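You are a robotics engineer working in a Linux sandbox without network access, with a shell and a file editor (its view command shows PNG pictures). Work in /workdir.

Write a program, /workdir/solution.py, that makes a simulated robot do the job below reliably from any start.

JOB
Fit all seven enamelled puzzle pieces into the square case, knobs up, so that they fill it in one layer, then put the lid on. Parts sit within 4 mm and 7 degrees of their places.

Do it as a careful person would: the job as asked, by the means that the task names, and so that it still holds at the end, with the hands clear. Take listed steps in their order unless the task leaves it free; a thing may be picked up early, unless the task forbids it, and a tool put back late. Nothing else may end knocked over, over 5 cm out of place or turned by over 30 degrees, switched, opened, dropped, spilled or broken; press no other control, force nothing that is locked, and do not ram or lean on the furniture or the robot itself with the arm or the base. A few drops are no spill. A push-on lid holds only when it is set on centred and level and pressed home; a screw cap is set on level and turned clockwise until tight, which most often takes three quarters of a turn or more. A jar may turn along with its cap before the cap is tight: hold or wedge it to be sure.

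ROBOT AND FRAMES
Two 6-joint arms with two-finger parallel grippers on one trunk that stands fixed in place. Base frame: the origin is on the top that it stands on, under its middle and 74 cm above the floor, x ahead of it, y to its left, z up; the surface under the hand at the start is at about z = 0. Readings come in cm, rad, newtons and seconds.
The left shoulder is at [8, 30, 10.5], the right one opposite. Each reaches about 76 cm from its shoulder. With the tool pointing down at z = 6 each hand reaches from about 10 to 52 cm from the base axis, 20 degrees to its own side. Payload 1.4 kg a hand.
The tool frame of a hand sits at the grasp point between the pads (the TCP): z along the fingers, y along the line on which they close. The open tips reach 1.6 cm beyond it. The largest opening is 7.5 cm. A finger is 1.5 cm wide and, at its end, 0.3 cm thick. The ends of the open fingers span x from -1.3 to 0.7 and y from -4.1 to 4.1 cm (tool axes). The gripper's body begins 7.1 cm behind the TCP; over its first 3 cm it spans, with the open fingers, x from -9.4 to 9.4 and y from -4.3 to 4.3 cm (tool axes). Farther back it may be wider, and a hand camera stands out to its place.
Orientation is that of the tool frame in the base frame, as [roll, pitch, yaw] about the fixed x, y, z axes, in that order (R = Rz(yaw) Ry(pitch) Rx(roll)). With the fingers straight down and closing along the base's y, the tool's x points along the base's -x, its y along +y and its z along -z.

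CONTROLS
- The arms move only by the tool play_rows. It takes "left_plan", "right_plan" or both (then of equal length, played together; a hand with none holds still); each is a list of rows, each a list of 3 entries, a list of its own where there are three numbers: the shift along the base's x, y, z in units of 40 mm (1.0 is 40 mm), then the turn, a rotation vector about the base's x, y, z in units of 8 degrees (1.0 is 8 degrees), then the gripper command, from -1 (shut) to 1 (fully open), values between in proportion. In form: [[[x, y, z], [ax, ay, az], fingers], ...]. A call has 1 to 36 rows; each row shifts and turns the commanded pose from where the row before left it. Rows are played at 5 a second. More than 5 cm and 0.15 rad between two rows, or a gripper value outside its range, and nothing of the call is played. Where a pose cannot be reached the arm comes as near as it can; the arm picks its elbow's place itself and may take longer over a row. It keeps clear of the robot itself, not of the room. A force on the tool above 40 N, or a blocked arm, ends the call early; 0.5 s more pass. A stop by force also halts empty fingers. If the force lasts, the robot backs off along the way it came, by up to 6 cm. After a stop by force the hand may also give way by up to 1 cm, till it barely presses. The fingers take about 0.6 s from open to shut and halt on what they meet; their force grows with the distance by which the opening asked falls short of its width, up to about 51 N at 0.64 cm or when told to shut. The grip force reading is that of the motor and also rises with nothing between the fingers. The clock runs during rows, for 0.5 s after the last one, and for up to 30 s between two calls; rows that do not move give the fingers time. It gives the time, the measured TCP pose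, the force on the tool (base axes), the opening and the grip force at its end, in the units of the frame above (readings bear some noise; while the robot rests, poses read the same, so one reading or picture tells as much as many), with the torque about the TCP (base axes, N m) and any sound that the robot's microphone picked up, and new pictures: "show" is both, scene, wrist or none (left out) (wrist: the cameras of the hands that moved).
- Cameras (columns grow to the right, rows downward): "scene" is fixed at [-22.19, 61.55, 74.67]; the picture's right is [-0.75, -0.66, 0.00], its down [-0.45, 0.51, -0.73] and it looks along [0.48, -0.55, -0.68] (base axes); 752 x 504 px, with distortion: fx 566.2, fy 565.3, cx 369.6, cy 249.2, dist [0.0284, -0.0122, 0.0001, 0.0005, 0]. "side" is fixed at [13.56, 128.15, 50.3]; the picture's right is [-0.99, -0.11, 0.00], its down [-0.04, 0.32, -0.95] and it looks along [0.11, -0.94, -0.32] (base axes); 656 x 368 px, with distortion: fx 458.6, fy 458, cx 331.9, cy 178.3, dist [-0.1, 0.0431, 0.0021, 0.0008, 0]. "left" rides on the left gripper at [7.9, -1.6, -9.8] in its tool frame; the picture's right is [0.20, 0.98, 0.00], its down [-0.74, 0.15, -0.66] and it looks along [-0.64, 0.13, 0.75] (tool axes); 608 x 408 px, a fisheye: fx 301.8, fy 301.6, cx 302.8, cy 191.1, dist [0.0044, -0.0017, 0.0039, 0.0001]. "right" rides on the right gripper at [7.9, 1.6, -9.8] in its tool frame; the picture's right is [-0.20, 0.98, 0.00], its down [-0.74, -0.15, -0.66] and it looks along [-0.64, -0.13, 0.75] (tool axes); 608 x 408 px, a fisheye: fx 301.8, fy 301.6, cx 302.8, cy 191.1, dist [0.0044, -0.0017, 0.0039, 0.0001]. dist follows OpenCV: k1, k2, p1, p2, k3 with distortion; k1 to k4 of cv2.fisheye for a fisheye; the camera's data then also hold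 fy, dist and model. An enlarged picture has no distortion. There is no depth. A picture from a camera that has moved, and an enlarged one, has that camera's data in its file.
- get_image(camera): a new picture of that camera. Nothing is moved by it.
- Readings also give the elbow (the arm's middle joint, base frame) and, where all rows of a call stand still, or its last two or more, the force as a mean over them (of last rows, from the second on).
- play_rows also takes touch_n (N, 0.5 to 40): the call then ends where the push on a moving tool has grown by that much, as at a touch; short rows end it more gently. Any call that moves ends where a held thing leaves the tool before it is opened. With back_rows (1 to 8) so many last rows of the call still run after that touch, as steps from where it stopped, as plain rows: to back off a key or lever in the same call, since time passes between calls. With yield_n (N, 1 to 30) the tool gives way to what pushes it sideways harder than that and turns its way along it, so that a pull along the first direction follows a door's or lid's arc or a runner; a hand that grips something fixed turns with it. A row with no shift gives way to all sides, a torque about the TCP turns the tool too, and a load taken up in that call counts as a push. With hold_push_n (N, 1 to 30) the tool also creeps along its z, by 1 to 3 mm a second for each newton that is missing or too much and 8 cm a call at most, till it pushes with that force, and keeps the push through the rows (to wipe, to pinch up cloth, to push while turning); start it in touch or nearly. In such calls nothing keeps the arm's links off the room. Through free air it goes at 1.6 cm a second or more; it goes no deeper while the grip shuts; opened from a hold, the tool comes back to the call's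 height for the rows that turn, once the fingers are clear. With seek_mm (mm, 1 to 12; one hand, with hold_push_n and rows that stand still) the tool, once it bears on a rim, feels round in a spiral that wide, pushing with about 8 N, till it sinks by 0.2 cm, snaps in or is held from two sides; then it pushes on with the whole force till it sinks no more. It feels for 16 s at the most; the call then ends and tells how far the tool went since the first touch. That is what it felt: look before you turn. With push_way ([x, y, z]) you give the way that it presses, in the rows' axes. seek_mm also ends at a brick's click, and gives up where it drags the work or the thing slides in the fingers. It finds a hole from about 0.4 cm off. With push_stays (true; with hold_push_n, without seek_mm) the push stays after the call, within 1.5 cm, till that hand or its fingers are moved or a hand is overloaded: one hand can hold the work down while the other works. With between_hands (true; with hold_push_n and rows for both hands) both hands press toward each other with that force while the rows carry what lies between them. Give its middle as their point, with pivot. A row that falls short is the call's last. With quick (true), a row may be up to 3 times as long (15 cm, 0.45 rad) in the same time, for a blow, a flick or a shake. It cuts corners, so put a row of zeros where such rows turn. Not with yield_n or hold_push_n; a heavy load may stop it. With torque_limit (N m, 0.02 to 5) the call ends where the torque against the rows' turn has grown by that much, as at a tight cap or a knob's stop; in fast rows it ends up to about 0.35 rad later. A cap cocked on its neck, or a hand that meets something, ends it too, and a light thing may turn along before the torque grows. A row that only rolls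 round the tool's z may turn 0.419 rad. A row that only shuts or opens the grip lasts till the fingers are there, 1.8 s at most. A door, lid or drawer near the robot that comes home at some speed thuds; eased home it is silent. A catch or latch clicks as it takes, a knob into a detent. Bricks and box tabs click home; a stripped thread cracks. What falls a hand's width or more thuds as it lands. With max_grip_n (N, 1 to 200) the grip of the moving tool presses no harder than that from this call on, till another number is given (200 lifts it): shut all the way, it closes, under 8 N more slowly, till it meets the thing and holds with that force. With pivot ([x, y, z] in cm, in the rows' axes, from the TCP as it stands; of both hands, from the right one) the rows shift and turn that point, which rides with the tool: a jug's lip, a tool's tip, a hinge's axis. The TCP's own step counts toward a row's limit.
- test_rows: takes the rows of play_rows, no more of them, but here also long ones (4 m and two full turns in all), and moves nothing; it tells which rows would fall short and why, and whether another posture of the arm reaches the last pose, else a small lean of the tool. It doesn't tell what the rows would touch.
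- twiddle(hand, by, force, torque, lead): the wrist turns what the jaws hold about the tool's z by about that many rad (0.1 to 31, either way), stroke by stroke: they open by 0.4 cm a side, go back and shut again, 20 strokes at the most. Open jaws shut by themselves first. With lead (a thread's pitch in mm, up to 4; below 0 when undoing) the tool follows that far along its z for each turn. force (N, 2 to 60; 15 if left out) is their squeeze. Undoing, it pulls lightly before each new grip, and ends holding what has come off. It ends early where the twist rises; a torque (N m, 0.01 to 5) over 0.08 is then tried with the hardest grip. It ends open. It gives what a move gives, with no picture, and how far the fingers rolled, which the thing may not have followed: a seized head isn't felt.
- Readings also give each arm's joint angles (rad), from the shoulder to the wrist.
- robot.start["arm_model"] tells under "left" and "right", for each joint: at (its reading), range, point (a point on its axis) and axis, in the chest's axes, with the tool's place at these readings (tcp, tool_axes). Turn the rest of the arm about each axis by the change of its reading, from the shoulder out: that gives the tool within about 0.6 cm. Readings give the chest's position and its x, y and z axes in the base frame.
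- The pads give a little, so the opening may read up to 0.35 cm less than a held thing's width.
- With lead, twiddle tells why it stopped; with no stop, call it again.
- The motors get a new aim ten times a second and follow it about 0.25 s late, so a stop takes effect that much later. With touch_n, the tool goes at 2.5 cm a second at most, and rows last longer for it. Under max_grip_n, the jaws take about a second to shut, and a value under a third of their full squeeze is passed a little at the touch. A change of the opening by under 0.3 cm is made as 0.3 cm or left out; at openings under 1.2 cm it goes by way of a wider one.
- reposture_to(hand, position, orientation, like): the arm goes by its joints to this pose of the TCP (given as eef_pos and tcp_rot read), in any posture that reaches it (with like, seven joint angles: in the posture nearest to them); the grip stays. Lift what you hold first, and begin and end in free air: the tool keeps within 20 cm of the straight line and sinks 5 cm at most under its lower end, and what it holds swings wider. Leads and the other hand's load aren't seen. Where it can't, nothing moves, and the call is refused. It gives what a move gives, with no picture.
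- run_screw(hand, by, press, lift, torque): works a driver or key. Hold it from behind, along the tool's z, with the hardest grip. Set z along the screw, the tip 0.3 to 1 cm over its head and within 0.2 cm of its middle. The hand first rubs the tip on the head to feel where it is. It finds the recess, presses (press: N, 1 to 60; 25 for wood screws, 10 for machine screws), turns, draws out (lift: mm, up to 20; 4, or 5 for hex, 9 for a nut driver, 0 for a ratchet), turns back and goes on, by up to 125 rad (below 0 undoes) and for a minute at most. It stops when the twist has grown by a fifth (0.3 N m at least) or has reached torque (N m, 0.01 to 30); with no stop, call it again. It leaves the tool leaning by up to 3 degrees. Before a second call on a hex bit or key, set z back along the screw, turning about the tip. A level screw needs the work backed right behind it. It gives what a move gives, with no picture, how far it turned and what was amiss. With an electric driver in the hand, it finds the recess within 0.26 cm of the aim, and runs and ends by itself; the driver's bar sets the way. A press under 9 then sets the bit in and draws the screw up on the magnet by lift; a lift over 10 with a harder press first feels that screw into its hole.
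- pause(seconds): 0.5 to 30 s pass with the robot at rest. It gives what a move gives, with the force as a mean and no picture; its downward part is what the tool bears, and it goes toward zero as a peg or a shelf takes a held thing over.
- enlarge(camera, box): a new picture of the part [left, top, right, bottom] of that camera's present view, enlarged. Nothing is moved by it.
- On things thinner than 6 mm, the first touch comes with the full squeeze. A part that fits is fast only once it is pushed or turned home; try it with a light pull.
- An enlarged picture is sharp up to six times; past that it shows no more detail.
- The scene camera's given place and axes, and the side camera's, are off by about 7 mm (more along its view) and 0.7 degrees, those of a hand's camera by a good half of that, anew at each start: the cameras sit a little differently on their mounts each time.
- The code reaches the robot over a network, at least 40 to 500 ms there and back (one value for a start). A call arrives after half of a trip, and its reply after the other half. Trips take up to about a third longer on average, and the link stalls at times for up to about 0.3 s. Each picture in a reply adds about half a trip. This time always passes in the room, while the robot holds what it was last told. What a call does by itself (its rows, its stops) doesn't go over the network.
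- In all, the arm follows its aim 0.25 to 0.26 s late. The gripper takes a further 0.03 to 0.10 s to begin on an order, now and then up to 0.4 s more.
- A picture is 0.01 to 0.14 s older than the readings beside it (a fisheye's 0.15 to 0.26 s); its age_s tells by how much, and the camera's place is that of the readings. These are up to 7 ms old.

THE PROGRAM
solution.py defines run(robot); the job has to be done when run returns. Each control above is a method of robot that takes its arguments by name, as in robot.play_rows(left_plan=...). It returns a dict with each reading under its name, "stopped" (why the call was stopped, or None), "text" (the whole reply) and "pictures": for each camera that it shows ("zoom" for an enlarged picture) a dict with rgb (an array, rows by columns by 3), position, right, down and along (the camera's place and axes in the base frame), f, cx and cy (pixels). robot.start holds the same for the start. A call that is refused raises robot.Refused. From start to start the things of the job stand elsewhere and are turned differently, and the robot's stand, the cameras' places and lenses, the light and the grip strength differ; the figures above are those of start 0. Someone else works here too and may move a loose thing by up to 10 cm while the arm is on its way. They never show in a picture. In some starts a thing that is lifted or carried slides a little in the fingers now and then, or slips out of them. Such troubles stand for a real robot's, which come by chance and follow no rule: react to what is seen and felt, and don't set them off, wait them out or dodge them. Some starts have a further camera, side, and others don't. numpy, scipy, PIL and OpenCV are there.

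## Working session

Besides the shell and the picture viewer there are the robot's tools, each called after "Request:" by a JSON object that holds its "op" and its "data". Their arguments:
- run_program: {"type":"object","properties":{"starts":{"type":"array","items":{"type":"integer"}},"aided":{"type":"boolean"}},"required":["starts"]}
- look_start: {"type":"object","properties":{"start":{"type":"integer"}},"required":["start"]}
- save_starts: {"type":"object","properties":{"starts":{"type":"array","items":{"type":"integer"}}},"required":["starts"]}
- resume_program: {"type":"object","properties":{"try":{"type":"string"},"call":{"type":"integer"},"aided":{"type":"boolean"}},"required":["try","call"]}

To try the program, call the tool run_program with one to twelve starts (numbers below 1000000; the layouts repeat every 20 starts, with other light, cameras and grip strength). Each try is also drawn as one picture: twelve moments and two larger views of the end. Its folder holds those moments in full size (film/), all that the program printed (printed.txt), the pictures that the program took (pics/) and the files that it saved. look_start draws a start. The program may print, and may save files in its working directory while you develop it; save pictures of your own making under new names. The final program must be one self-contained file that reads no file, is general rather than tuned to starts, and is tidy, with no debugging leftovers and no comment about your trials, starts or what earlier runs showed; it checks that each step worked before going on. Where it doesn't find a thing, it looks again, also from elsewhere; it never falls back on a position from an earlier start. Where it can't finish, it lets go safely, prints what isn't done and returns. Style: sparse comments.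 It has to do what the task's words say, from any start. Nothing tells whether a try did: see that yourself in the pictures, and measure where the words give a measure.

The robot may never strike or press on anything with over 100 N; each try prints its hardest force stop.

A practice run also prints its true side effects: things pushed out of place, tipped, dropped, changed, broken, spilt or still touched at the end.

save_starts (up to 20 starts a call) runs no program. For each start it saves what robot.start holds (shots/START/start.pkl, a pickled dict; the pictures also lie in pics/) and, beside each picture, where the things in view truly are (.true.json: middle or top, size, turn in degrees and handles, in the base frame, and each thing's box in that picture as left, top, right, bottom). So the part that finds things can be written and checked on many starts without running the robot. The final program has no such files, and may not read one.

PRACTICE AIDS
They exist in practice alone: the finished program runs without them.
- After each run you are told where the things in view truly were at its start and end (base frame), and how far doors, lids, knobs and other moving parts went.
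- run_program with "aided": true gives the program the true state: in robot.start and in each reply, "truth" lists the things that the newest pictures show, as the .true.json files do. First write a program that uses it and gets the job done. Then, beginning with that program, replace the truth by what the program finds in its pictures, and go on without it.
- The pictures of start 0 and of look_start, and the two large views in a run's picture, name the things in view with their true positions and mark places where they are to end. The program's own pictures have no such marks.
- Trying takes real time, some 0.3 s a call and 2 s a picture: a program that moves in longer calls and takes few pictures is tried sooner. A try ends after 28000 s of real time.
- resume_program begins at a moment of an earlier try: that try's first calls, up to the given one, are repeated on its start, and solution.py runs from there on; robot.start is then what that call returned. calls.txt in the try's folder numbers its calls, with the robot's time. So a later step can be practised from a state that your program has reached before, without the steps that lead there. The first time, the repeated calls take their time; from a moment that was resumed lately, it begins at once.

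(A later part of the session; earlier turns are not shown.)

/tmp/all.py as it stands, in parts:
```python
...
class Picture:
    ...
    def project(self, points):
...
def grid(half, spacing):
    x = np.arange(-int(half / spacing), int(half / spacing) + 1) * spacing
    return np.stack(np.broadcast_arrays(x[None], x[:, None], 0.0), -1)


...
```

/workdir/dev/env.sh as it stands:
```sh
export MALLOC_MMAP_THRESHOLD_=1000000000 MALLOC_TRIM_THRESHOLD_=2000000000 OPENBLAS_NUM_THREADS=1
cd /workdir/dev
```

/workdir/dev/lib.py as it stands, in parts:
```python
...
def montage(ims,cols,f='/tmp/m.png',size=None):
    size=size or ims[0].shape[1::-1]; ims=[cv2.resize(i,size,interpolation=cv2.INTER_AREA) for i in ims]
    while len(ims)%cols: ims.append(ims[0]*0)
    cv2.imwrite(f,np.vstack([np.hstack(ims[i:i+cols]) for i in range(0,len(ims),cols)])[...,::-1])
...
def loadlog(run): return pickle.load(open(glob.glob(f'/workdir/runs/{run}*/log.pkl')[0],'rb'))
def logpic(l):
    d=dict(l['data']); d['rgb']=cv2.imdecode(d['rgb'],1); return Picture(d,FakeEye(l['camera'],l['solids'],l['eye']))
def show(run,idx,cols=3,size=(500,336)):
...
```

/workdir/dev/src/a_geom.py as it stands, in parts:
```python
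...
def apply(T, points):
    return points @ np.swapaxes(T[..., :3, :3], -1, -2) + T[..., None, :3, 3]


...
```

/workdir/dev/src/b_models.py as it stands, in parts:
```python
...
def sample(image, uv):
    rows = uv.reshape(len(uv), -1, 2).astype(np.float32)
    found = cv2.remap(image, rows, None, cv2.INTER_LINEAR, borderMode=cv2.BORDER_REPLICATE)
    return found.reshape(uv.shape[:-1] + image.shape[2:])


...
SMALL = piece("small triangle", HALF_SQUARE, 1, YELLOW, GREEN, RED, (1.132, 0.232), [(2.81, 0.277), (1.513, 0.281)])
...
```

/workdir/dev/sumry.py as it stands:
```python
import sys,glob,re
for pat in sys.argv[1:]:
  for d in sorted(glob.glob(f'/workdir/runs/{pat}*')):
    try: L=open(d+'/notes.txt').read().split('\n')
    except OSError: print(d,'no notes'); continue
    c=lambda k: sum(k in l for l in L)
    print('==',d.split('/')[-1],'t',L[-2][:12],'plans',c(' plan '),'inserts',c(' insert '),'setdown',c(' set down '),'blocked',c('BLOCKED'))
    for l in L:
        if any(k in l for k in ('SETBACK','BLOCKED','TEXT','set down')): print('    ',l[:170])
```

Request:
{"op": "run_program", "data": {"starts": [200,201,202,205]}}

```text
start 200: the program ran to its end; ended at 648 s after 428 calls; force stops 0; side effects: none; picture: runs/021_start200/film.png
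truly, at the start (base frame, cm): square case middle [38.4, -1.8, 1.4], turned 90.0 degrees; large triangle middle [36.7, 24.6, 2.6], turned 36.0 degrees; large triangle middle [24.4, 39.8, 2.5], turned 153.0 degrees; medium triangle middle [51.9, 20.9, 2.1], turned -106.0 degrees; square block middle [47.1, 40.2, 2.3], turned 138.0 degrees; slanted block middle [24.2, 17.3, 2.6], turned -88.0 degrees; small triangle middle [25.7, -41.3, 2.6], turned -140.0 degrees; small triangle middle [32.0, -23.9, 2.6], turned -58.0 degrees; enamelled lid middle [47.3, -27.3, 3.5], turned -19.0 degrees; puzzle board middle [35.5, 25.0, 0.5], turned -90.0 degrees; lid board middle [34.4, -27.4, 0.5], turned -89.0 degrees
truly, at the end (base frame, cm): square case middle [38.4, -1.8, 1.4], turned 90.0 degrees; large triangle middle [38.3, -5.5, 2.6], turned 1.0 degrees; large triangle middle [34.7, -1.8, 2.6], turned -90.0 degrees; medium triangle middle [43.7, 3.7, 2.6], turned -44.0 degrees; square block middle [41.9, -1.8, 2.6], turned 91.0 degrees; slanted block middle [36.4, 3.7, 2.6], turned 1.0 degrees; small triangle middle [43.7, -5.4, 2.6], turned 91.0 degrees; small triangle middle [38.4, 0.3, 2.6], turned -179.0 degrees; enamelled lid middle [38.4, -1.8, 4.7], turned 1.0 degrees
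real 386 s, 116 pictures, 0 setbacks

start 201: the program crashed; ended at 1296 s after 771 calls; force stops 0; side effects: none; picture: runs/021_start201/film.png
truly, at the start (base frame, cm): square case middle [31.5, -0.8, 1.4], turned -98.0 degrees; large triangle middle [38.1, 25.1, 2.6], turned 32.0 degrees; large triangle middle [21.5, 34.7, 2.3], turned 86.0 degrees; medium triangle middle [50.2, 10.7, 2.5], turned 164.0 degrees; square block middle [50.1, 30.8, 2.6], turned -7.0 degrees; slanted block middle [32.1, 13.7, 2.6], turned -6.0 degrees; small triangle middle [32.8, -21.9, 2.6], turned 23.0 degrees; small triangle middle [31.0, -32.1, 2.6], turned 124.0 degrees; enamelled lid middle [49.1, -21.5, 3.5], turned -173.0 degrees; puzzle board middle [36.8, 25.6, 0.5], turned -94.0 degrees; lid board middle [35.5, -26.0, 0.5], turned -90.0 degrees
truly, at the end (base frame, cm): square case middle [31.5, -0.8, 1.4], turned -98.0 degrees; large triangle middle [27.8, -0.5, 2.6], turned -98.0 degrees; large triangle middle [31.1, -4.2, 2.6], turned -8.0 degrees; medium triangle middle [37.7, 4.0, 2.6], turned -53.0 degrees; square block middle [35.2, -1.2, 2.6], turned -98.0 degrees; slanted block middle [28.1, 5.4, 4.0], turned -9.0 degrees; small triangle middle [33.6, 3.2, 2.1], turned -144.0 degrees; small triangle middle [36.4, -5.0, 2.6], turned 82.0 degrees; enamelled lid middle [49.1, -21.5, 3.5], turned -173.0 degrees; puzzle board middle [36.8, 25.6, 0.5], turned -94.0 degrees
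Trying again: the large triangle is not seen where it lay.
Trying again: the small triangle does not go into its slot.
Trying again: the small triangle is not in the fingers.
Trying again: not found: small triangle.
Trying again: not found: small triangle.
Trying again: not found: small triangle.
Trying again: not found: small triangle.
real 772 s, 286 pictures, 7 setbacks
Traceback (most recent call last):
  File "solution.py", line 1373, in work
    self.advance()
    ~~~~~~~~~~~~^^
  File "solution.py", line 1359, in advance
    self.survey()
    ~~~~~~~~~~~^^
  File "solution.py", line 1110, in survey
    raise Setback("not found: " + ", ".join(thing.model.name for thing in self.world.missing()))
<run_path>.Setback: not found: small triangle

During handling of the above exception, another exception occurred:

Traceback (most recent call last):
  File "solution.py", line 1387, in run
    job.work()  #D
    ~~~~~~~~^^
  File "solution.py", line 1376, in work
    DEBUG.setback(setback)  #D
    ~~~~~~~~~~~~~^^^^^^^^^
  File "solution.py", line 1416, in setback
    if s.setbacks>MAXSET: raise RuntimeError('too many setbacks')
                          ^^^^^^^^^^^^^^^^^^^^^^^^^^^^^^^^^^^^^^^
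RuntimeError: too many setbacks

start 202: the program ran to its end; ended at 737 s after 521 calls; force stops 0; side effects: none; picture: runs/021_start202/film.png
truly, at the start (base frame, cm): square case middle [30.1, -9.6, 1.4], turned -88.0 degrees; large triangle middle [36.7, 14.6, 2.6], turned 36.0 degrees; large triangle middle [24.8, 27.8, 2.6], turned -6.0 degrees; medium triangle middle [43.7, 4.6, 2.6], turned -2.0 degrees; square block middle [49.5, 30.2, 2.3], turned -35.0 degrees; slanted block middle [24.2, 7.3, 2.6], turned -88.0 degrees; small triangle middle [24.4, -30.1, 2.6], turned 28.0 degrees; small triangle middle [13.0, -40.5, 1.7], turned -64.0 degrees; enamelled lid middle [44.8, -40.5, 3.5], turned 152.0 degrees; lid board middle [38.0, -34.2, 0.5], turned -92.0 degrees; puzzle board middle [35.5, 15.0, 0.5], turned -90.0 degrees
truly, at the end (base frame, cm): square case middle [30.1, -9.6, 1.4], turned -88.0 degrees; large triangle middle [30.1, -13.1, 2.6], turned 2.0 degrees; large triangle middle [33.8, -9.4, 2.6], turned 92.0 degrees; medium triangle middle [24.4, -4.3, 2.6], turned 47.0 degrees; square block middle [29.7, -5.9, 2.6], turned -89.0 degrees; slanted block middle [24.6, -11.5, 2.6], turned 93.0 degrees; small triangle middle [33.3, -4.1, 2.6], turned -179.0 degrees; small triangle middle [28.0, -9.4, 2.6], turned -87.0 degrees; enamelled lid middle [30.0, -9.5, 4.7], turned -178.0 degrees
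Trying again: the slanted piece does not go into its slot.
Trying again: the slanted piece does not go into its slot.
real 453 s, 123 pictures, 2 setbacks

start 205: the program crashed; ended at 375 s after 193 calls; force stops 0; side effects: none; picture: runs/021_start205/film.png
truly, at the start (base frame, cm): square case middle [43.3, 9.6, 1.4], turned -96.0 degrees; large triangle middle [37.6, 35.3, 2.6], turned 39.0 degrees; large triangle middle [23.0, 52.3, 1.7], turned -107.0 degrees; medium triangle middle [45.1, 25.7, 2.6], turned 1.0 degrees; square block middle [50.7, 44.4, 2.4], turned 80.0 degrees; slanted block middle [25.5, 27.2, 2.6], turned -85.0 degrees; small triangle middle [22.3, -14.1, 2.0], turned 162.0 degrees; small triangle middle [28.3, -31.2, 2.0], turned 86.0 degrees; enamelled lid middle [44.6, -10.8, 3.5], turned 180.0 degrees; puzzle board middle [36.3, 35.6, 0.5], turned -87.0 degrees; lid board middle [38.1, -15.7, 0.5], turned -92.0 degrees
truly, at the end (base frame, cm): square case middle [43.3, 9.6, 1.4], turned -96.0 degrees; large triangle middle [43.5, 13.1, 2.6], turned 174.0 degrees; large triangle middle [39.7, 9.8, 2.6], turned -96.0 degrees; medium triangle middle [48.2, 3.5, 2.6], turned -141.0 degrees; square block middle [50.7, 44.4, 2.4], turned 80.0 degrees; slanted block middle [25.5, 27.2, 2.6], turned -85.0 degrees; small triangle middle [22.3, -14.1, 2.0], turned 162.0 degrees; small triangle middle [28.3, -31.2, 2.0], turned 86.0 degrees; enamelled lid middle [44.6, -10.8, 3.5], turned 180.0 degrees; lid board middle [38.1, -15.7, 0.5], turned -92.0 degrees; puzzle board middle [36.3, 35.6, 0.5], turned -87.0 degrees
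Trying again: the large triangle is not in the fingers.
Trying again: the medium triangle is not in the fingers.
Trying again: no arm can take the slanted piece.
Trying again: no arm can take the slanted piece.
Trying again: no arm can take the slanted piece.
Trying again: no arm can take the slanted piece.
Trying again: no arm can take the slanted piece.
real 223 s, 66 pictures, 7 setbacks
Traceback (most recent call last):
  File "solution.py", line 1373, in work
    self.advance()
    ~~~~~~~~~~~~^^
  File "solution.py", line 1365, in advance
    self.fetch()
    ~~~~~~~~~~^^
  File "solution.py", line 1335, in fetch
    plan = plan_pick(self.world, self.arms, things, self.case.pose @ self.destination(things[0])[1])
  File "solution.py", line 972, in plan_pick
    raise Setback(f"no arm can take the {best.thing.model.name}")
<run_path>.Setback: no arm can take the slanted piece

During handling of the above exception, another exception occurred:

Traceback (most recent call last):
  File "solution.py", line 1387, in run
    job.work()  #D
    ~~~~~~~~^^
  File "solution.py", line 1376, in work
    DEBUG.setback(setback)  #D
    ~~~~~~~~~~~~~^^^^^^^^^
  File "solution.py", line 1416, in setback
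    if s.setbacks>MAXSET: raise RuntimeError('too many setbacks')
                          ^^^^^^^^^^^^^^^^^^^^^^^^^^^^^^^^^^^^^^^
RuntimeError: too many setbacks
```

```bash
cd /workdir/dev; python sumry.py 021; grep -v "expects\|track\|steer" ../runs/021_start202/notes.txt | awk '/insert slanted/{f=1} f' | head -120 | cut -c1-150
```

```text
== 021_start200 t  648.0 p115  plans 10 inserts 8 setdown 0 blocked 2
      605.4 p109 BLOCKED lid
      619.1 p111 BLOCKED lid
== 021_start201 t 1295.3 p285  plans 12 inserts 10 setdown 0 blocked 4
      136.2 p42 SETBACK the large triangle is not seen where it lay
      624.1 p130 BLOCKED 1.79
      652.1 p134 BLOCKED 1.83
      674.1 p136 BLOCKED 0.31
      675.5 p136 SETBACK the small triangle does not go into its slot
      712.4 p143 BLOCKED 0.53
      732.1 p145 TEXT stopped in row 2 (left hand): the held thing left the tool; the commanded pose is now the measured one []
      732.1 p145 SETBACK the small triangle is not in the fingers
      869.0 p180 SETBACK not found: small triangle
     1010.4 p214 SETBACK not found: small triangle
     1151.5 p248 SETBACK not found: small triangle
     1295.3 p285 SETBACK not found: small triangle
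== 021_start202 t  736.9 p122  plans 10 inserts 9 setdown 1 blocked 10
      240.8 p48 BLOCKED 1.18
      251.8 p50 BLOCKED 1.09
      267.8 p52 BLOCKED 1.10
      269.3 p52 SETBACK the slanted piece does not go into its slot
      285.4 p55 BLOCKED 1.10
      301.3 p57 BLOCKED 1.13
      315.1 p59 BLOCKED 1.11
      316.6 p59 SETBACK the slanted piece does not go into its slot
      316.6 p59 set down slanted piece [15.85 6.03 4.70]
      440.9 p76 BLOCKED 1.50
      463.3 p78 BLOCKED 1.53
      549.9 p90 BLOCKED 0.67
      566.6 p92 BLOCKED 0.88
== 021_start205 t  374.0 p65 E plans 5 inserts 3 setdown 0 blocked 0
      169.7 p33 TEXT stopped in row 9 (left hand): the held thing left the tool; the commanded pose is now the measured one []
      169.7 p33 SETBACK the large triangle is not in the fingers
      274.2 p49 TEXT stopped in row 4 (left hand): the held thing left the tool; the commanded pose is now the measured one []
      274.2 p49 SETBACK the medium triangle is not in the fingers
      374.0 p65 SETBACK no arm can take the slanted piece
      374.0 p65 SETBACK no arm can take the slanted piece
      374.0 p65 SETBACK no arm can take the slanted piece
      374.0 p65 SETBACK no arm can take the slanted piece
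      374.0 p65 SETBACK no arm can take the slanted piece
 225.6 p46 insert slanted piece [-0.07 -0.04] [0.15 0.00] 0.20
 230.2 p47 hold False 0.10 11 [0.30 0.72 0.10 -5.59 -3.80 -2.46]
 230.2 p48 align [-0.02 0.03 0.11] 0.05
 232.5 p48 lower [0.07 0.06 -0.50 -0.07 0.06 0.13] 0 [0.20 0.70 1.00]
 233.7 p48 lower [0.01 -0.03 -0.35 -0.35 0.25 0.13] 0.15 [0.20 -0.50 0.40]
 234.8 p48 lower [0.01 -0.03 -0.10 -0.34 0.24 0.13] 0 [-0.10 -0.70 -0.60]
 236.0 p48 lower [0.03 -0.09 -1.28 -0.23 0.17 0.02] 0 [1.10 1.90 1.90]
 237.2 p48 lower [-0.04 -0.01 -1.28 -0.23 0.17 0.25] 0.30 [-0.20 0.40 3.30]
 238.3 p48 lower [-0.03 -0.08 -1.23 -0.23 0.17 0.14] 0.55 [0.60 -0.50 3.90]
 239.5 p48 lower [-0.06 -0.03 -1.18 -0.23 0.17 0.25] 0.80 [0.40 0.80 7.20]
 240.8 p48 BLOCKED 1.18
 242.2 p49 hold False 0.05 6 [0.94 0.99 0.11 -17.46 -44.18 36.27]
 242.2 p50 align [-0.03 0.01 -0.27] 0.09
 244.5 p50 lower [-0.02 0.01 -0.29 0.28 -0.05 0.03] -0.24 [0.70 0.80 -0.30]
 245.6 p50 lower [-0.08 0.02 -0.04 0.10 0.07 0.14] 0 [0.30 1.10 0.40]
 246.9 p50 lower [0.00 0.04 -1.17 0.11 0.07 0.03] 0 [0.80 0.90 0.80]
 248.1 p50 lower [0.00 0.04 -1.17 0.11 0.07 0.03] 0.30 [0.90 0.80 3.30]
 249.3 p50 lower [-0.01 0.02 -1.17 0.06 0.10 0.03] 0.60 [1.70 0.80 6.30]
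 250.4 p50 lower [-0.02 0.06 -1.09 -0.33 0.51 0.14] 0.82 [1.00 1.50 7.30]
 251.8 p50 BLOCKED 1.09
 254.7 p51 hold False 0.10 11 [0.05 0.87 -0.15 -4.70 -2.53 -1.33]
 254.7 p52 align [0.02 0.00 0.04] 0.03
 257.2 p52 lower [-0.00 -0.06 -0.69 -0.23 0.15 -0.11] -0.15 [1.00 1.30 0.50]
 258.4 p52 lower [0.08 0.03 -0.45 0.08 0.08 -0.11] 0 [-1.60 -3.30 -2.60]
 259.6 p52 lower [-0.08 -0.04 -0.29 -0.26 0.17 0.06] 0.14 [-1.00 0.60 -0.50]
 260.7 p52 lower [-0.02 0.01 0.03 -0.20 0.13 0.01] 0 [-0.70 0.50 -0.30]
 261.9 p52 lower [-0.03 -0.01 -1.20 0.05 -0.03 0.01] -0.27 [-0.90 -1.00 1.10]
 263.0 p52 lower [-0.03 0.00 -1.15 0.05 -0.03 0.01] -0.02 [-0.20 0.30 3.40]
 264.1 p52 lower [-0.02 0.01 -1.10 0.14 -0.10 0.01] 0.23 [-0.10 1.20 6.70]
 265.3 p52 lower [-0.03 -0.01 -1.10 0.10 -0.06 0.01] 0.53 [0.80 3.10 10.10]
 266.4 p52 lower [-0.03 -0.01 -1.10 0.10 -0.06 0.01] 0.83 [1.40 2.50 12.20]
 267.8 p52 BLOCKED 1.10
 269.3 p52 SETBACK the slanted piece does not go into its slot
 271.1 p53 insert slanted piece [-0.07 -0.04] [0.15 0.00] 0.20
 274.8 p54 hold False 0.08 9 [1.26 0.84 0.86 -11.57 -45.24 34.32]
 274.8 p55 align [-0.08 0.05 0.07] 0.10
 277.2 p55 lower [0.05 0.01 -0.47 -0.41 -0.05 0.20] 0 [-0.70 -0.60 0.40]
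 278.3 p55 lower [0.02 -0.02 -0.32 -0.18 0.07 0.20] 0.15 [0.50 -0.30 0.20]
 279.4 p55 lower [0.06 -0.01 -0.03 -0.10 0.08 0.08] 0 [0.70 0.20 0.50]
 280.6 p55 lower [0.06 -0.03 -1.18 -0.09 0.08 0.08] 0 [-1.00 0.30 1.50]
 281.8 p55 lower [0.03 0.02 -1.13 -0.09 0.08 0.19] 0.25 [1.00 2.30 4.70]
 282.9 p55 lower [0.04 0.01 -1.14 -0.26 0.33 0.08] 0.55 [1.30 0.80 5.70]
 284.0 p55 lower [-0.00 0.00 -1.10 -0.29 0.49 0.08] 0.82 [0.00 2.20 9.10]
 285.4 p55 BLOCKED 1.10
 288.4 p56 hold False 0.07 8 [1.09 1.13 0.50 -10.54 -44.15 34.23]
 288.4 p57 align [0.04 0.07 0.05] 0.09
 290.7 p57 lower [-0.02 -0.10 -0.67 -0.00 0.30 -0.20] -0.18 [-0.20 0.00 0.50]
 291.9 p57 lower [0.06 0.00 -0.42 0.14 0.20 -0.20] 0 [0.60 -0.10 0.20]
 293.0 p57 lower [-0.00 -0.01 -0.14 -0.02 -0.16 -0.15] 0 [0.10 0.20 -0.20]
 294.1 p57 lower [-0.06 -0.04 0.16 -0.01 -0.17 -0.09] 0 [1.40 3.60 0.60]
 295.3 p57 lower [-0.05 -0.08 -1.19 -0.10 -0.10 -0.04] -0.15 [0.50 0.90 3.30]
 296.4 p57 lower [-0.07 -0.11 -1.19 -0.43 0.12 -0.04] 0.15 [0.40 1.70 5.10]
 297.6 p57 lower [-0.02 -0.10 -1.17 -0.16 0.41 -0.08] 0.43 [1.10 2.90 6.20]
 298.8 p57 lower [0.01 -0.06 -1.12 -0.06 0.35 -0.20] 0.68 [-0.10 1.90 9.90]
 299.9 p57 lower [-0.08 -0.04 -1.13 -0.09 0.50 -0.08] 0.99 [0.80 3.40 12.30]
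 301.3 p57 BLOCKED 1.13
 304.2 p58 hold False 0.08 9 [1.09 1.04 0.49 -11.89 -48.74 32.29]
 304.2 p59 align [0.03 0.08 0.04] 0.10
 306.7 p59 lower [0.04 -0.05 -0.50 -0.05 -0.03 0.00] 0 [2.10 3.20 0.20]
 307.8 p59 lower [0.02 0.01 -0.28 -0.10 0.00 0.12] 0 [1.00 0.20 0.50]
 309.0 p59 lower [-0.01 -0.03 -0.08 -0.28 0.13 0.12] 0.10 [0.00 0.70 -0.60]
 310.1 p59 lower [0.07 0.07 -1.15 -0.15 -0.10 0.17] 0 [-0.80 -0.90 0.10]
 311.3 p59 lower [0.02 0.05 -1.16 -0.18 0.06 0.17] 0.31 [-0.40 0.30 3.00]
 312.5 p59 lower [0.02 0.06 -1.11 -0.18 0.06 0.17] 0.56 [0.00 1.10 4.50]
 313.8 p59 lower [0.01 0.04 -1.11 -0.23 0.09 0.17] 0.86 [-1.40 1.80 8.60]
 315.1 p59 BLOCKED 1.11
 316.6 p59 SETBACK the slanted piece does not go into its slot
 316.6 p59 set down slanted piece [15.85 6.03 4.70]
 324.2 p59 lower [-0.05 0.02 -2.47 0.41 0.04 -0.26] 0 [-0.20 -0.60 0.60]
 325.4 p59 lower [0.00 0.13 -2.06 0.57 -0.02 0.14] 0 [1.00 -0.10 0.10]
 326.5 p59 lower [-0.03 -0.03 -1.76 0.05 0.07 0.14] 0 [-0.60 -2.70 -1.80]
 327.7 p59 lower [0.03 0.01 -1.50 -0.05 0.11 0.14] 0 [-0.50 -0.20 0.20]
 328.9 p59 lower [0.02 -0.01 -1.26 -0.11 0.13 0.14] 0 [0.10 0.60 1.10]
 330.1 p59 lower [-0.09 0.04 -1.28 -0.20 -0.09 0.03] 0.32 [-2.40 -4.00 -0.50]
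 331.3 p59 lower [0.04 -0.02 -1.25 -0.25 -0.06 -0.08] 0.59 [-0.10 -0.60 2.70]
 336.2 p60 plan slanted piece right 0.00 0 [50.00 0.00] [16.89 6.07 2.58]
 354.6 p62 gripped 1.12 [-0.10 0.04 -0.01 0.00 -0.00 0.00]
 356.5 p63 hold True 0.82 94 [0.09 -0.05 0.09 -1.16 0.07 0.36]
 364.6 p64 insert slanted piece [-0.07 -0.04] [0.15 0.00] 0.20
 368.6 p65 hold True 0.76 86 [0.02 0.00 0.03 -0.04 0.62 0.03]
 368.6 p66 align [-0.07 0.14 0.25] 0.21
 370.8 p66 lower [-0.05 -0.05 -0.62 -0.13 -0.32 0.71] 0 [0.00 1.30 0.00]
 371.9 p66 lower [0.03 -0.05 -0.37 0.09 -0.14 0.43] 0 [0.70 0.00 0.10]
 373.1 p66 lower [-0.04 0.01 -0.06 -0.33 0.41 0.08] 0 [-0.20 1.20 -0.50]
 374.3 p66 lower [0.07 0.00 -1.31 -0.23 0.27 -0.26] -0.25 [-0.80 -0.50 -0.10]
 375.4 p66 lower [-0.00 0.01 -1.16 -0.23 0.28 -0.14] -0.10 [-0.70 0.40 1.40]
 376.6 p66 lower [0.07 0.00 -0.72 0.30 -0.41 -0.14] 0 [0.40 0.60 -1.10]
 377.8 p66 lower [-0.09 -0.04 -0.41 -0.14 0.07 0.03] 0 [3.00 2.80 1.70]
 378.9 p66 lower [-0.00 0.03 -0.02 -0.07 -0.02 0.03] 0 [0.90 0.60 -0.10]
 381.4 p66 lower [-0.07 0.06 -1.14 -0.00 -0.10 0.02] 0 [2.00 1.20 1.10]
 382.6 p66 lower [-0.00 -0.02 -1.04 -0.18 0.41 -0.21] 0.21 [-3.30 -2.30 -0.40]
 383.8 p66 lower [-0.01 -0.03 -0.99 -0.22 0.46 -0.09] 0.46 [0.40 -2.00 4.30]
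 384.9 p66 lower [-0.03 -0.08 -0.99 -0.29 0.55 -0.15] 0.76 [2.70 0.40 7.20]
 386.3 p67 hold True 0.71 79 [0.03 -0.02 -0.12 1.16 -0.23 0.58]
 386.3 p67 down [-1.79 -1.73 0.34 5.24 -1.64 0.17 1.72 1.79 0.30 -5.31 1.70 0.47]
 390.5 p68 seated large triangle 0.98 [0.05 -0.19] 1.35 dz 0.13 tilt 0.39
 390.5 p68 seated large triangle 0.94 [0.04 0.09] 0.26 dz 0.20 tilt 0.38
 390.5 p68 seated slanted piece 0.70 [0.03 -0.10] 0.14 dz 0.55 tilt 4.38
 390.5 p68 plan small triangle right 0.00 0 [300.00 0.00] [24.65 -29.72 2.79]
 405.4 p70 gripped 1.12 [-0.02 0.03 -0.04 -0.00 -0.00 0.00]
 407.0 p71 hold True 1.00 35 [0.03 0.01 -0.02 -1.29 0.14 -1.18]
 413.0 p72 insert small triangle [0.07 0.07] [-0.07 -0.03] 0.13
 416.8 p73 hold True 0.92 36 [0.16 -0.24 0.37 2.38 -2.06 -2.51]
 416.8 p74 align [0.17 -0.25 0.22] 0.48
 420.4 p75 hold True 0.87 34 [0.02 -0.01 -0.03 -0.16 -1.03 -0.47]
 420.4 p76 align [0.17 0.13 -0.11] 0.26
 422.6 p76 lower [-0.07 -0.22 -0.42 -0.18 0.73 0.13] -0.27 [-0.10 -0.50 -0.50]
 423.8 p76 lower [-0.08 -0.07 -0.37 -0.13 0.51 -0.06] -0.02 [-0.60 -0.20 -0.30]
 425.0 p76 lower [-0.19 -0.15 -0.37 -0.32 0.81 0.05] 0.27 [2.90 2.90 4.00]
 426.1 p76 lower [-0.15 -0.11 -0.34 -0.40 0.87 0.05] 0.55 [1.40 2.80 4.70]
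 427.3 p76 lower [-0.14 -0.10 -0.25 -0.43 0.90 0.05] 0.76 [2.10 2.80 6.80]
 428.5 p76 lower [-0.14 -0.09 -0.15 -0.43 0.89 0.05] 0.96 [2.70 4.80 8.30]
 434.9 p76 lower [-0.12 -0.04 -1.62 -0.23 0.35 0.05] -0.14 [-1.20 0.50 5.90]
 436.1 p76 lower [-0.11 -0.08 -1.59 -0.36 0.45 -0.01] 0.13 [1.20 2.10 7.20]
 437.3 p76 lower [-0.11 -0.08 -1.61 -0.53 0.58 -0.01] 0.45 [0.60 2.00 8.40]
 438.4 p76 lower [-0.07 -0.04 -1.52 -0.66 0.68 -0.01] 0.66 [1.00 0.90 8.80]
 439.6 p76 lower [-0.10 -0.03 -1.50 -0.63 0.80 -0.01] 0.94 [1.50 1.90 12.40]
 440.9 p76 BLOCKED 1.50
 443.6 p77 hold True 0.87 34 [0.03 0.02 0.03 0.97 -1.69 0.53]
 443.6 p78 align [0.08 0.09 -0.36] 0.19
```

View /workdir/runs/021_start201/film.png

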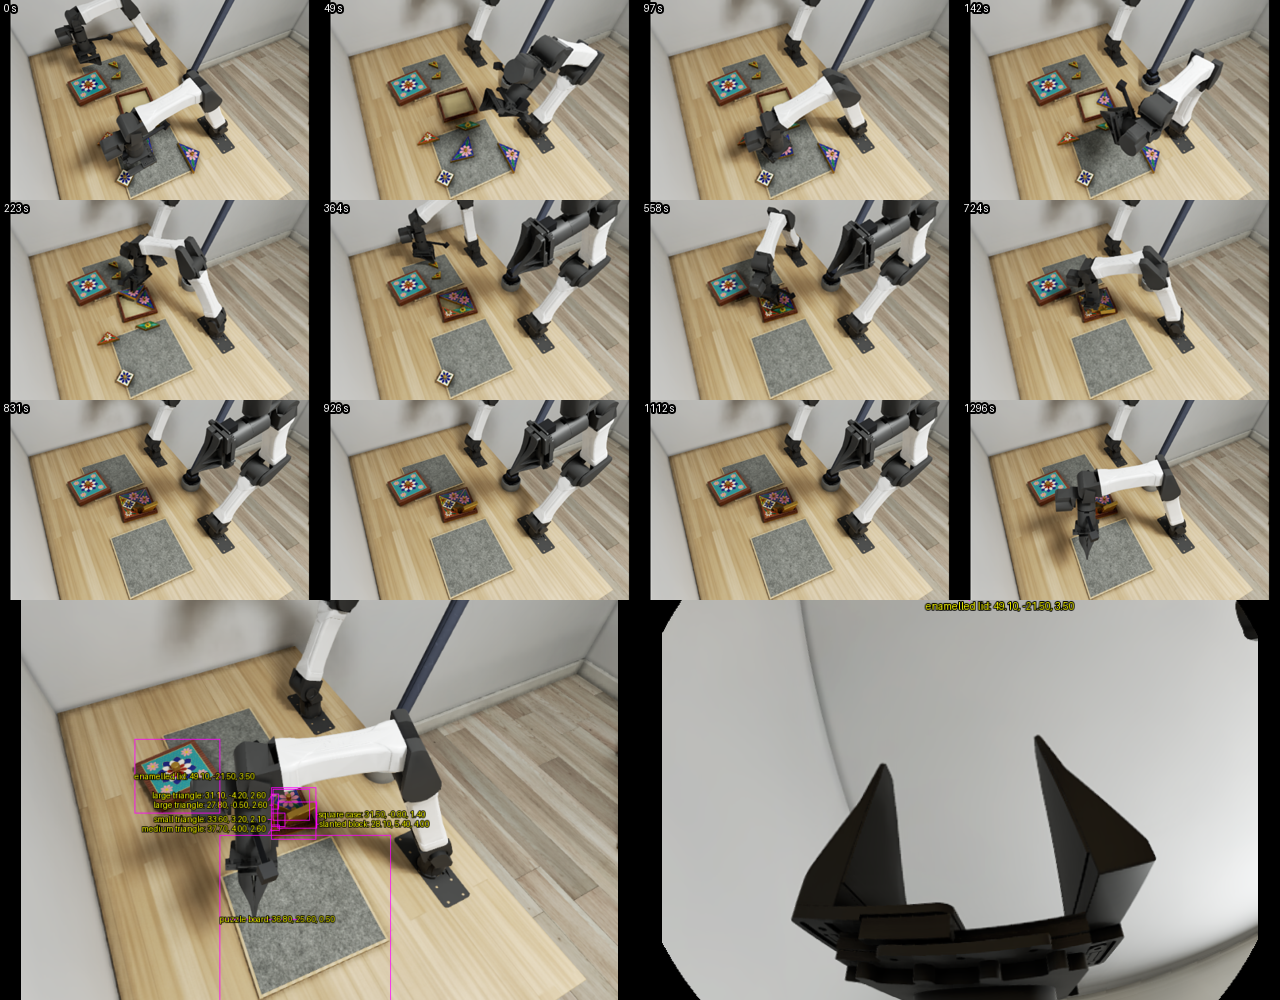

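```bash
cd /workdir/dev; . ./env.sh; grep -v "expects\|track\|steer\|lower" ../runs/021_start202/notes.txt | awk '/plan slanted/{f=1} f' | head -6 | cut -c1-150; python -c "
from lib import *
show('021_start202',[44,45,47,49,68,73,76,77,78],cols=3,size=(520,380))"
```

```text
 194.5 p42 plan slanted piece right 0.00 0 [230.00 0.00] [23.68 7.98 3.00]
 216.6 p44 gripped 1.10 [0.02 -0.09 -0.07 -0.00 0.00 -0.00]
 218.4 p45 hold True 0.71 80 [-0.01 0.05 -0.09 0.70 -1.01 0.34]
 225.6 p46 insert slanted piece [-0.07 -0.04] [0.15 0.00] 0.20
 230.2 p47 hold False 0.10 11 [0.30 0.72 0.10 -5.59 -3.80 -2.46]
 230.2 p48 align [-0.02 0.03 0.11] 0.05
```

View /tmp/m.png

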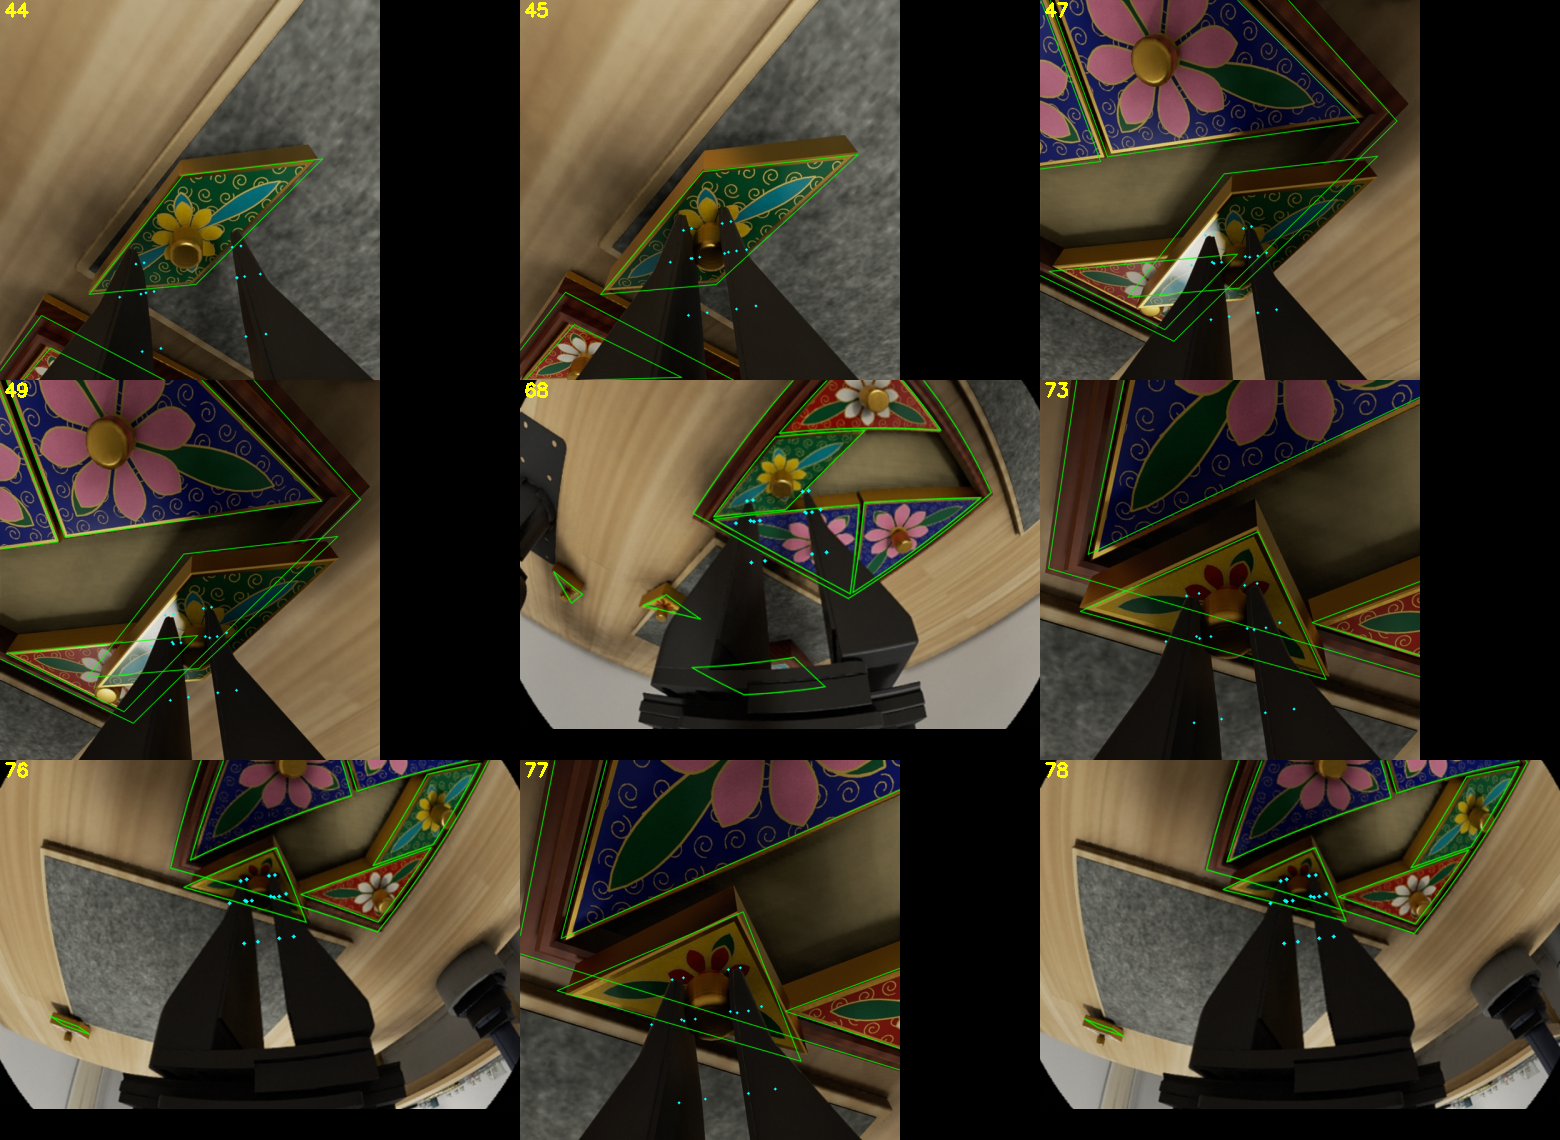

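```bash
cd /workdir/dev; . ./env.sh; grep -v "expects\|steer\|lower" ../runs/021_start201/notes.txt | awk '$1>100 && $1<140 || $1>560 && $1<740' | grep -v "seated large"| cut -c1-150; python -c "
from lib import *
show('021_start201',[38,39,40,127,130,136,140,143,145],cols=3,size=(520,380))"
```

```text
 102.3 p34 track case True 0.61 75
 102.3 p34 insert large triangle [0.00 0.06] [0.00 -0.10] 0.19
 105.9 p35 hold True 0.87 87 [0.19 -0.03 0.10 0.67 0.02 -0.02]
 105.9 p36 track case True 0.87 97
 105.9 p36 align [0.18 -0.18 -0.19] 0.28
 122.7 p37 hold True 0.78 79 [-0.00 -0.03 -0.05 0.73 0.04 0.14]
 122.7 p37 down [-6.97 -2.92 0.04 7.14 -2.91 -0.10 0.08 4.14 -0.03]
 126.4 p38 track case True 0.82 188
 126.4 p38 plan large triangle left 0.02 0 [60.00 7.00] [22.67 35.80 2.16]
 136.2 p39 track large triangle False 0.21 32
 136.2 p42 SETBACK the large triangle is not seen where it lay
 563.6 p121 hold True 0.98 43 [-0.08 0.15 0.29 0.80 1.83 -0.96]
 563.6 p121 down [-3.31 -1.43 0.14 3.59 -1.55 0.41 0.20 1.96 0.25]
 567.3 p122 track case True 0.74 521
 567.3 p122 seated slanted piece 0.51 [0.06 -0.09] 1.11 dz 0.37 tilt 4.93
 567.3 p122 seated square 1.00 [-0.01 -0.10] 0.12 dz 0.17 tilt 0.49
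 567.3 p122 seated small triangle 0.97 [0.04 0.13] 0.43 dz 0.06 tilt 1.82
 575.2 p123 track case True 0.67 627
 575.2 p123 seated slanted piece 0.52 [0.07 -0.06] 0.86 dz -0.15 tilt 0.31
 575.2 p123 seated small triangle 0.97 [0.03 -0.08] 0.09 dz 0.50 tilt 4.01
 575.2 p123 seated small triangle 0.66 [0.04 0.14] 0.43 dz 1.22 tilt 1.48
 575.2 p123 seated square 0.89 [-0.01 -0.11] 0.09 dz 0.14 tilt 1.56
 582.5 p124 track case True 0.80 662
 582.5 p124 seated medium triangle 0.57 [0.10 -0.11] 0.77 dz -0.01 tilt 0.51
 582.5 p124 plan small triangle left 0.00 1 [240.00 0.00] [32.20 0.63 3.92]
 592.4 p125 track small triangle True 0.79 56
 594.8 p126 track small triangle True 0.89 56
 600.6 p126 gripped 1.12 [-0.02 0.00 0.21 -0.00 -0.00 0.00]
 602.3 p127 hold True 0.59 24 [-0.11 -0.37 0.59 -3.52 2.86 1.93]
 604.0 p128 track case True 0.82 468
 604.0 p128 insert small triangle [0.04 -0.00] [0.02 -0.00] 0.14
 606.0 p129 hold True 0.56 23 [-0.00 0.01 0.01 -0.31 -2.28 -1.43]
 606.0 p130 track case True 0.77 428
 606.0 p130 align [-0.13 -0.04 0.07] 0.25
 624.1 p130 BLOCKED 1.79
 629.1 p131 hold False 0.44 17 [-0.03 0.04 0.22 4.07 0.09 -0.11]
 629.1 p132 track case True 0.80 448
 629.1 p132 align [-0.50 -0.06 -0.16] 0.53
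 634.0 p133 hold True 0.51 20 [-0.02 0.03 0.20 1.53 -0.85 -1.22]
 634.0 p134 track case True 0.78 434
 634.0 p134 align [0.03 0.13 0.14] 0.19
 652.1 p134 BLOCKED 1.83
 657.2 p135 hold False 0.47 17 [0.07 0.05 0.07 8.74 -11.44 -1.51]
 657.2 p136 track case True 0.76 429
 657.2 p136 align [-0.19 0.05 0.03] 0.21
 674.1 p136 BLOCKED 0.31
 675.5 p136 SETBACK the small triangle does not go into its slot
 677.0 p137 track case True 0.82 453
 677.0 p137 insert small triangle [0.04 -0.00] [0.02 -0.00] 0.14
 682.8 p138 hold False 0.51 20 [0.13 0.00 0.06 -3.06 -1.81 1.94]
 682.8 p139 track case True 0.72 391
 682.8 p139 align [0.50 -0.34 0.14] 0.61
 687.5 p140 hold False 0.50 19 [0.14 0.01 0.05 -2.73 -1.98 2.26]
 687.5 p141 track case True 0.74 405
 687.5 p141 align [0.44 -0.28 0.07] 0.54
 692.4 p142 hold False 0.43 16 [0.15 0.02 0.06 -2.20 -2.63 1.96]
 692.4 p143 track case True 0.75 408
 692.4 p143 align [0.39 -0.11 0.09] 0.42
 712.4 p143 BLOCKED 0.53
 718.2 p144 hold False 0.33 11 [0.23 -0.05 1.00 2.66 1.08 -2.70]
 718.2 p145 track case True 0.63 347
 718.2 p145 align [0.24 0.07 0.09] 0.27
 732.1 p145 TEXT stopped in row 2 (left hand): the held thing left the tool; the commanded pose is now the measured one []
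 732.1 p145 SETBACK the small triangle is not in the fingers
 735.7 p146 track case True 0.57 409
```

View /tmp/m.png

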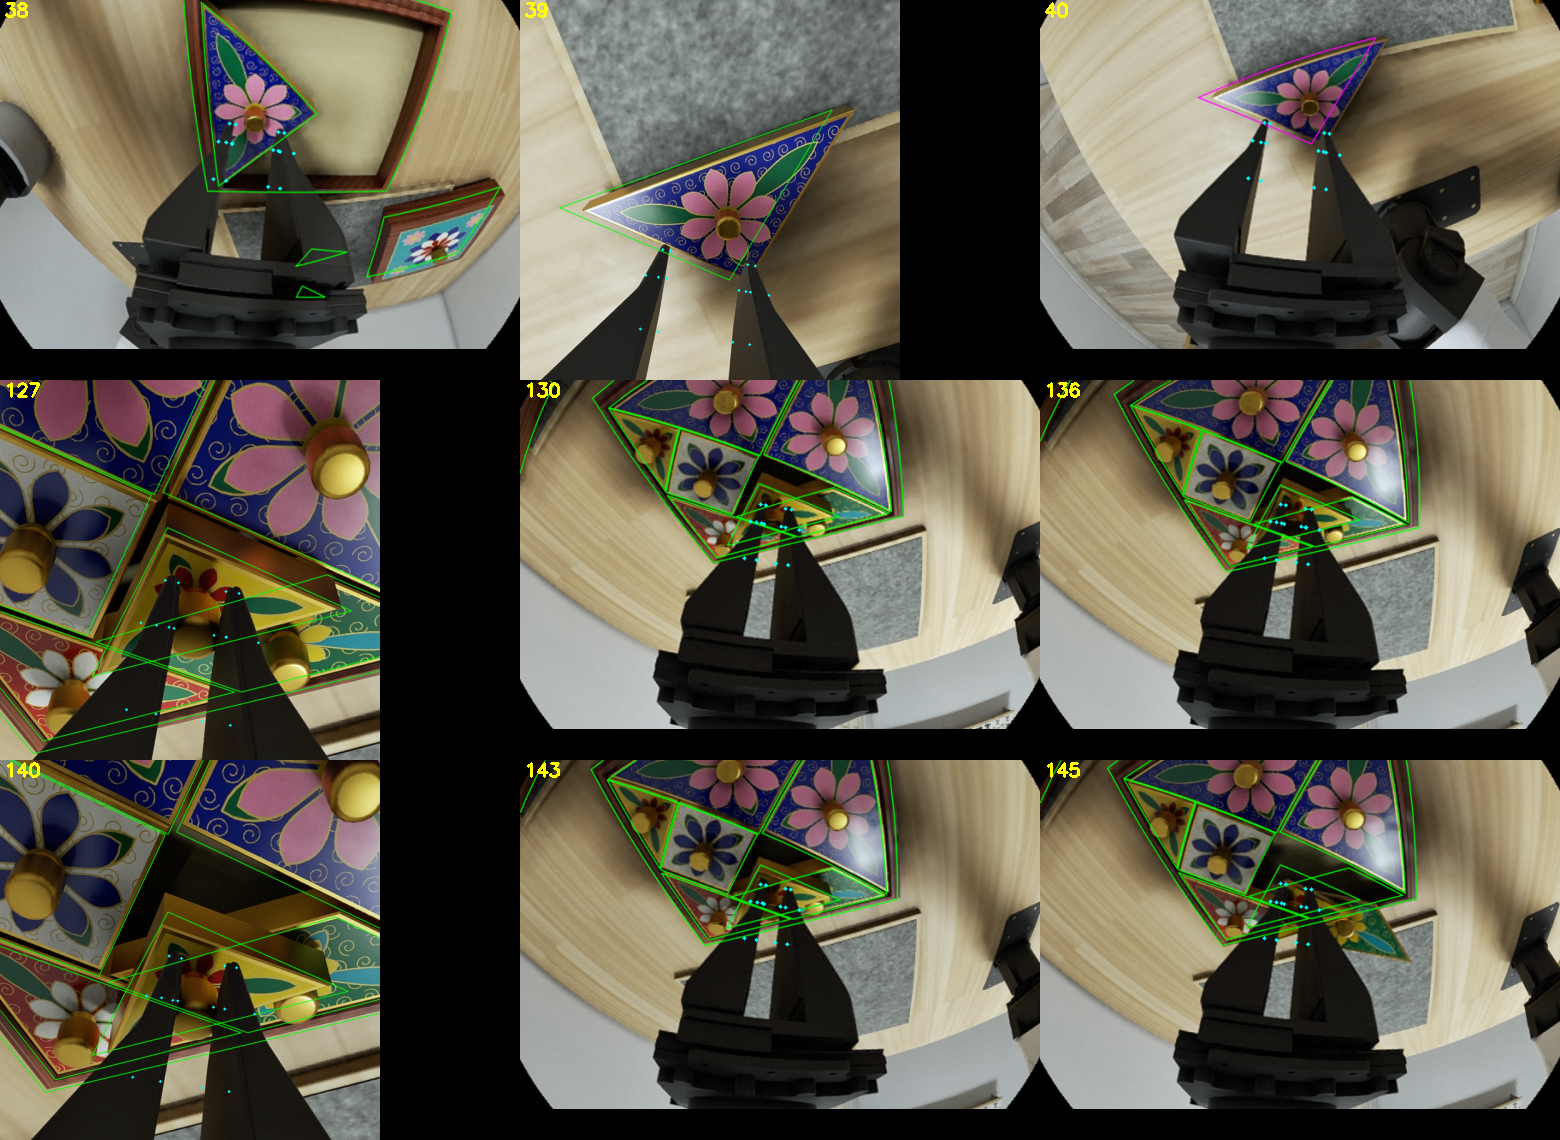

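```bash
cd /workdir/dev; . ./env.sh; cat > t_rim2.py <<'E'
from lib import *
ims=[]
for run,i in (('014',104),('014',106),('014',168),('014',272),('021_start202',73),('021_start201',127),('021_start201',140),('021_start201',121)):
    L=loadlog(run); l=L[i]; p=logpic(l); m=SMALL
    T=min([T for n,T,s,pl in l['things'] if n==m.name and T is not None],key=lambda T:norm((T-l['hand'])[:3,3]))
    g=grid(3.9,0.02)[50:-50]; im=sample(p.data['rgb'],p.project(apply(T,g.reshape(-1,3))).reshape(len(g),-1,2)).copy()
    lg=np.log(cv2.GaussianBlur(np.float32(im),(0,0),1.5)+6)
    a=np.uint8(((lg[...,0]-lg[...,1])*400).clip(0,255)); b=np.uint8(((lg[...,1]-lg[...,2])*120).clip(0,255)); c=np.uint8(((lg.mean(-1)-2)*70).clip(0,255))
    ims+=[im]+[np.dstack([x]*3) for x in (a,b,c)]
montage(ims[:16],4); montage(ims[16:],4,'/tmp/m2.png')
E
python t_rim2.py
```

```text
(no output)
```

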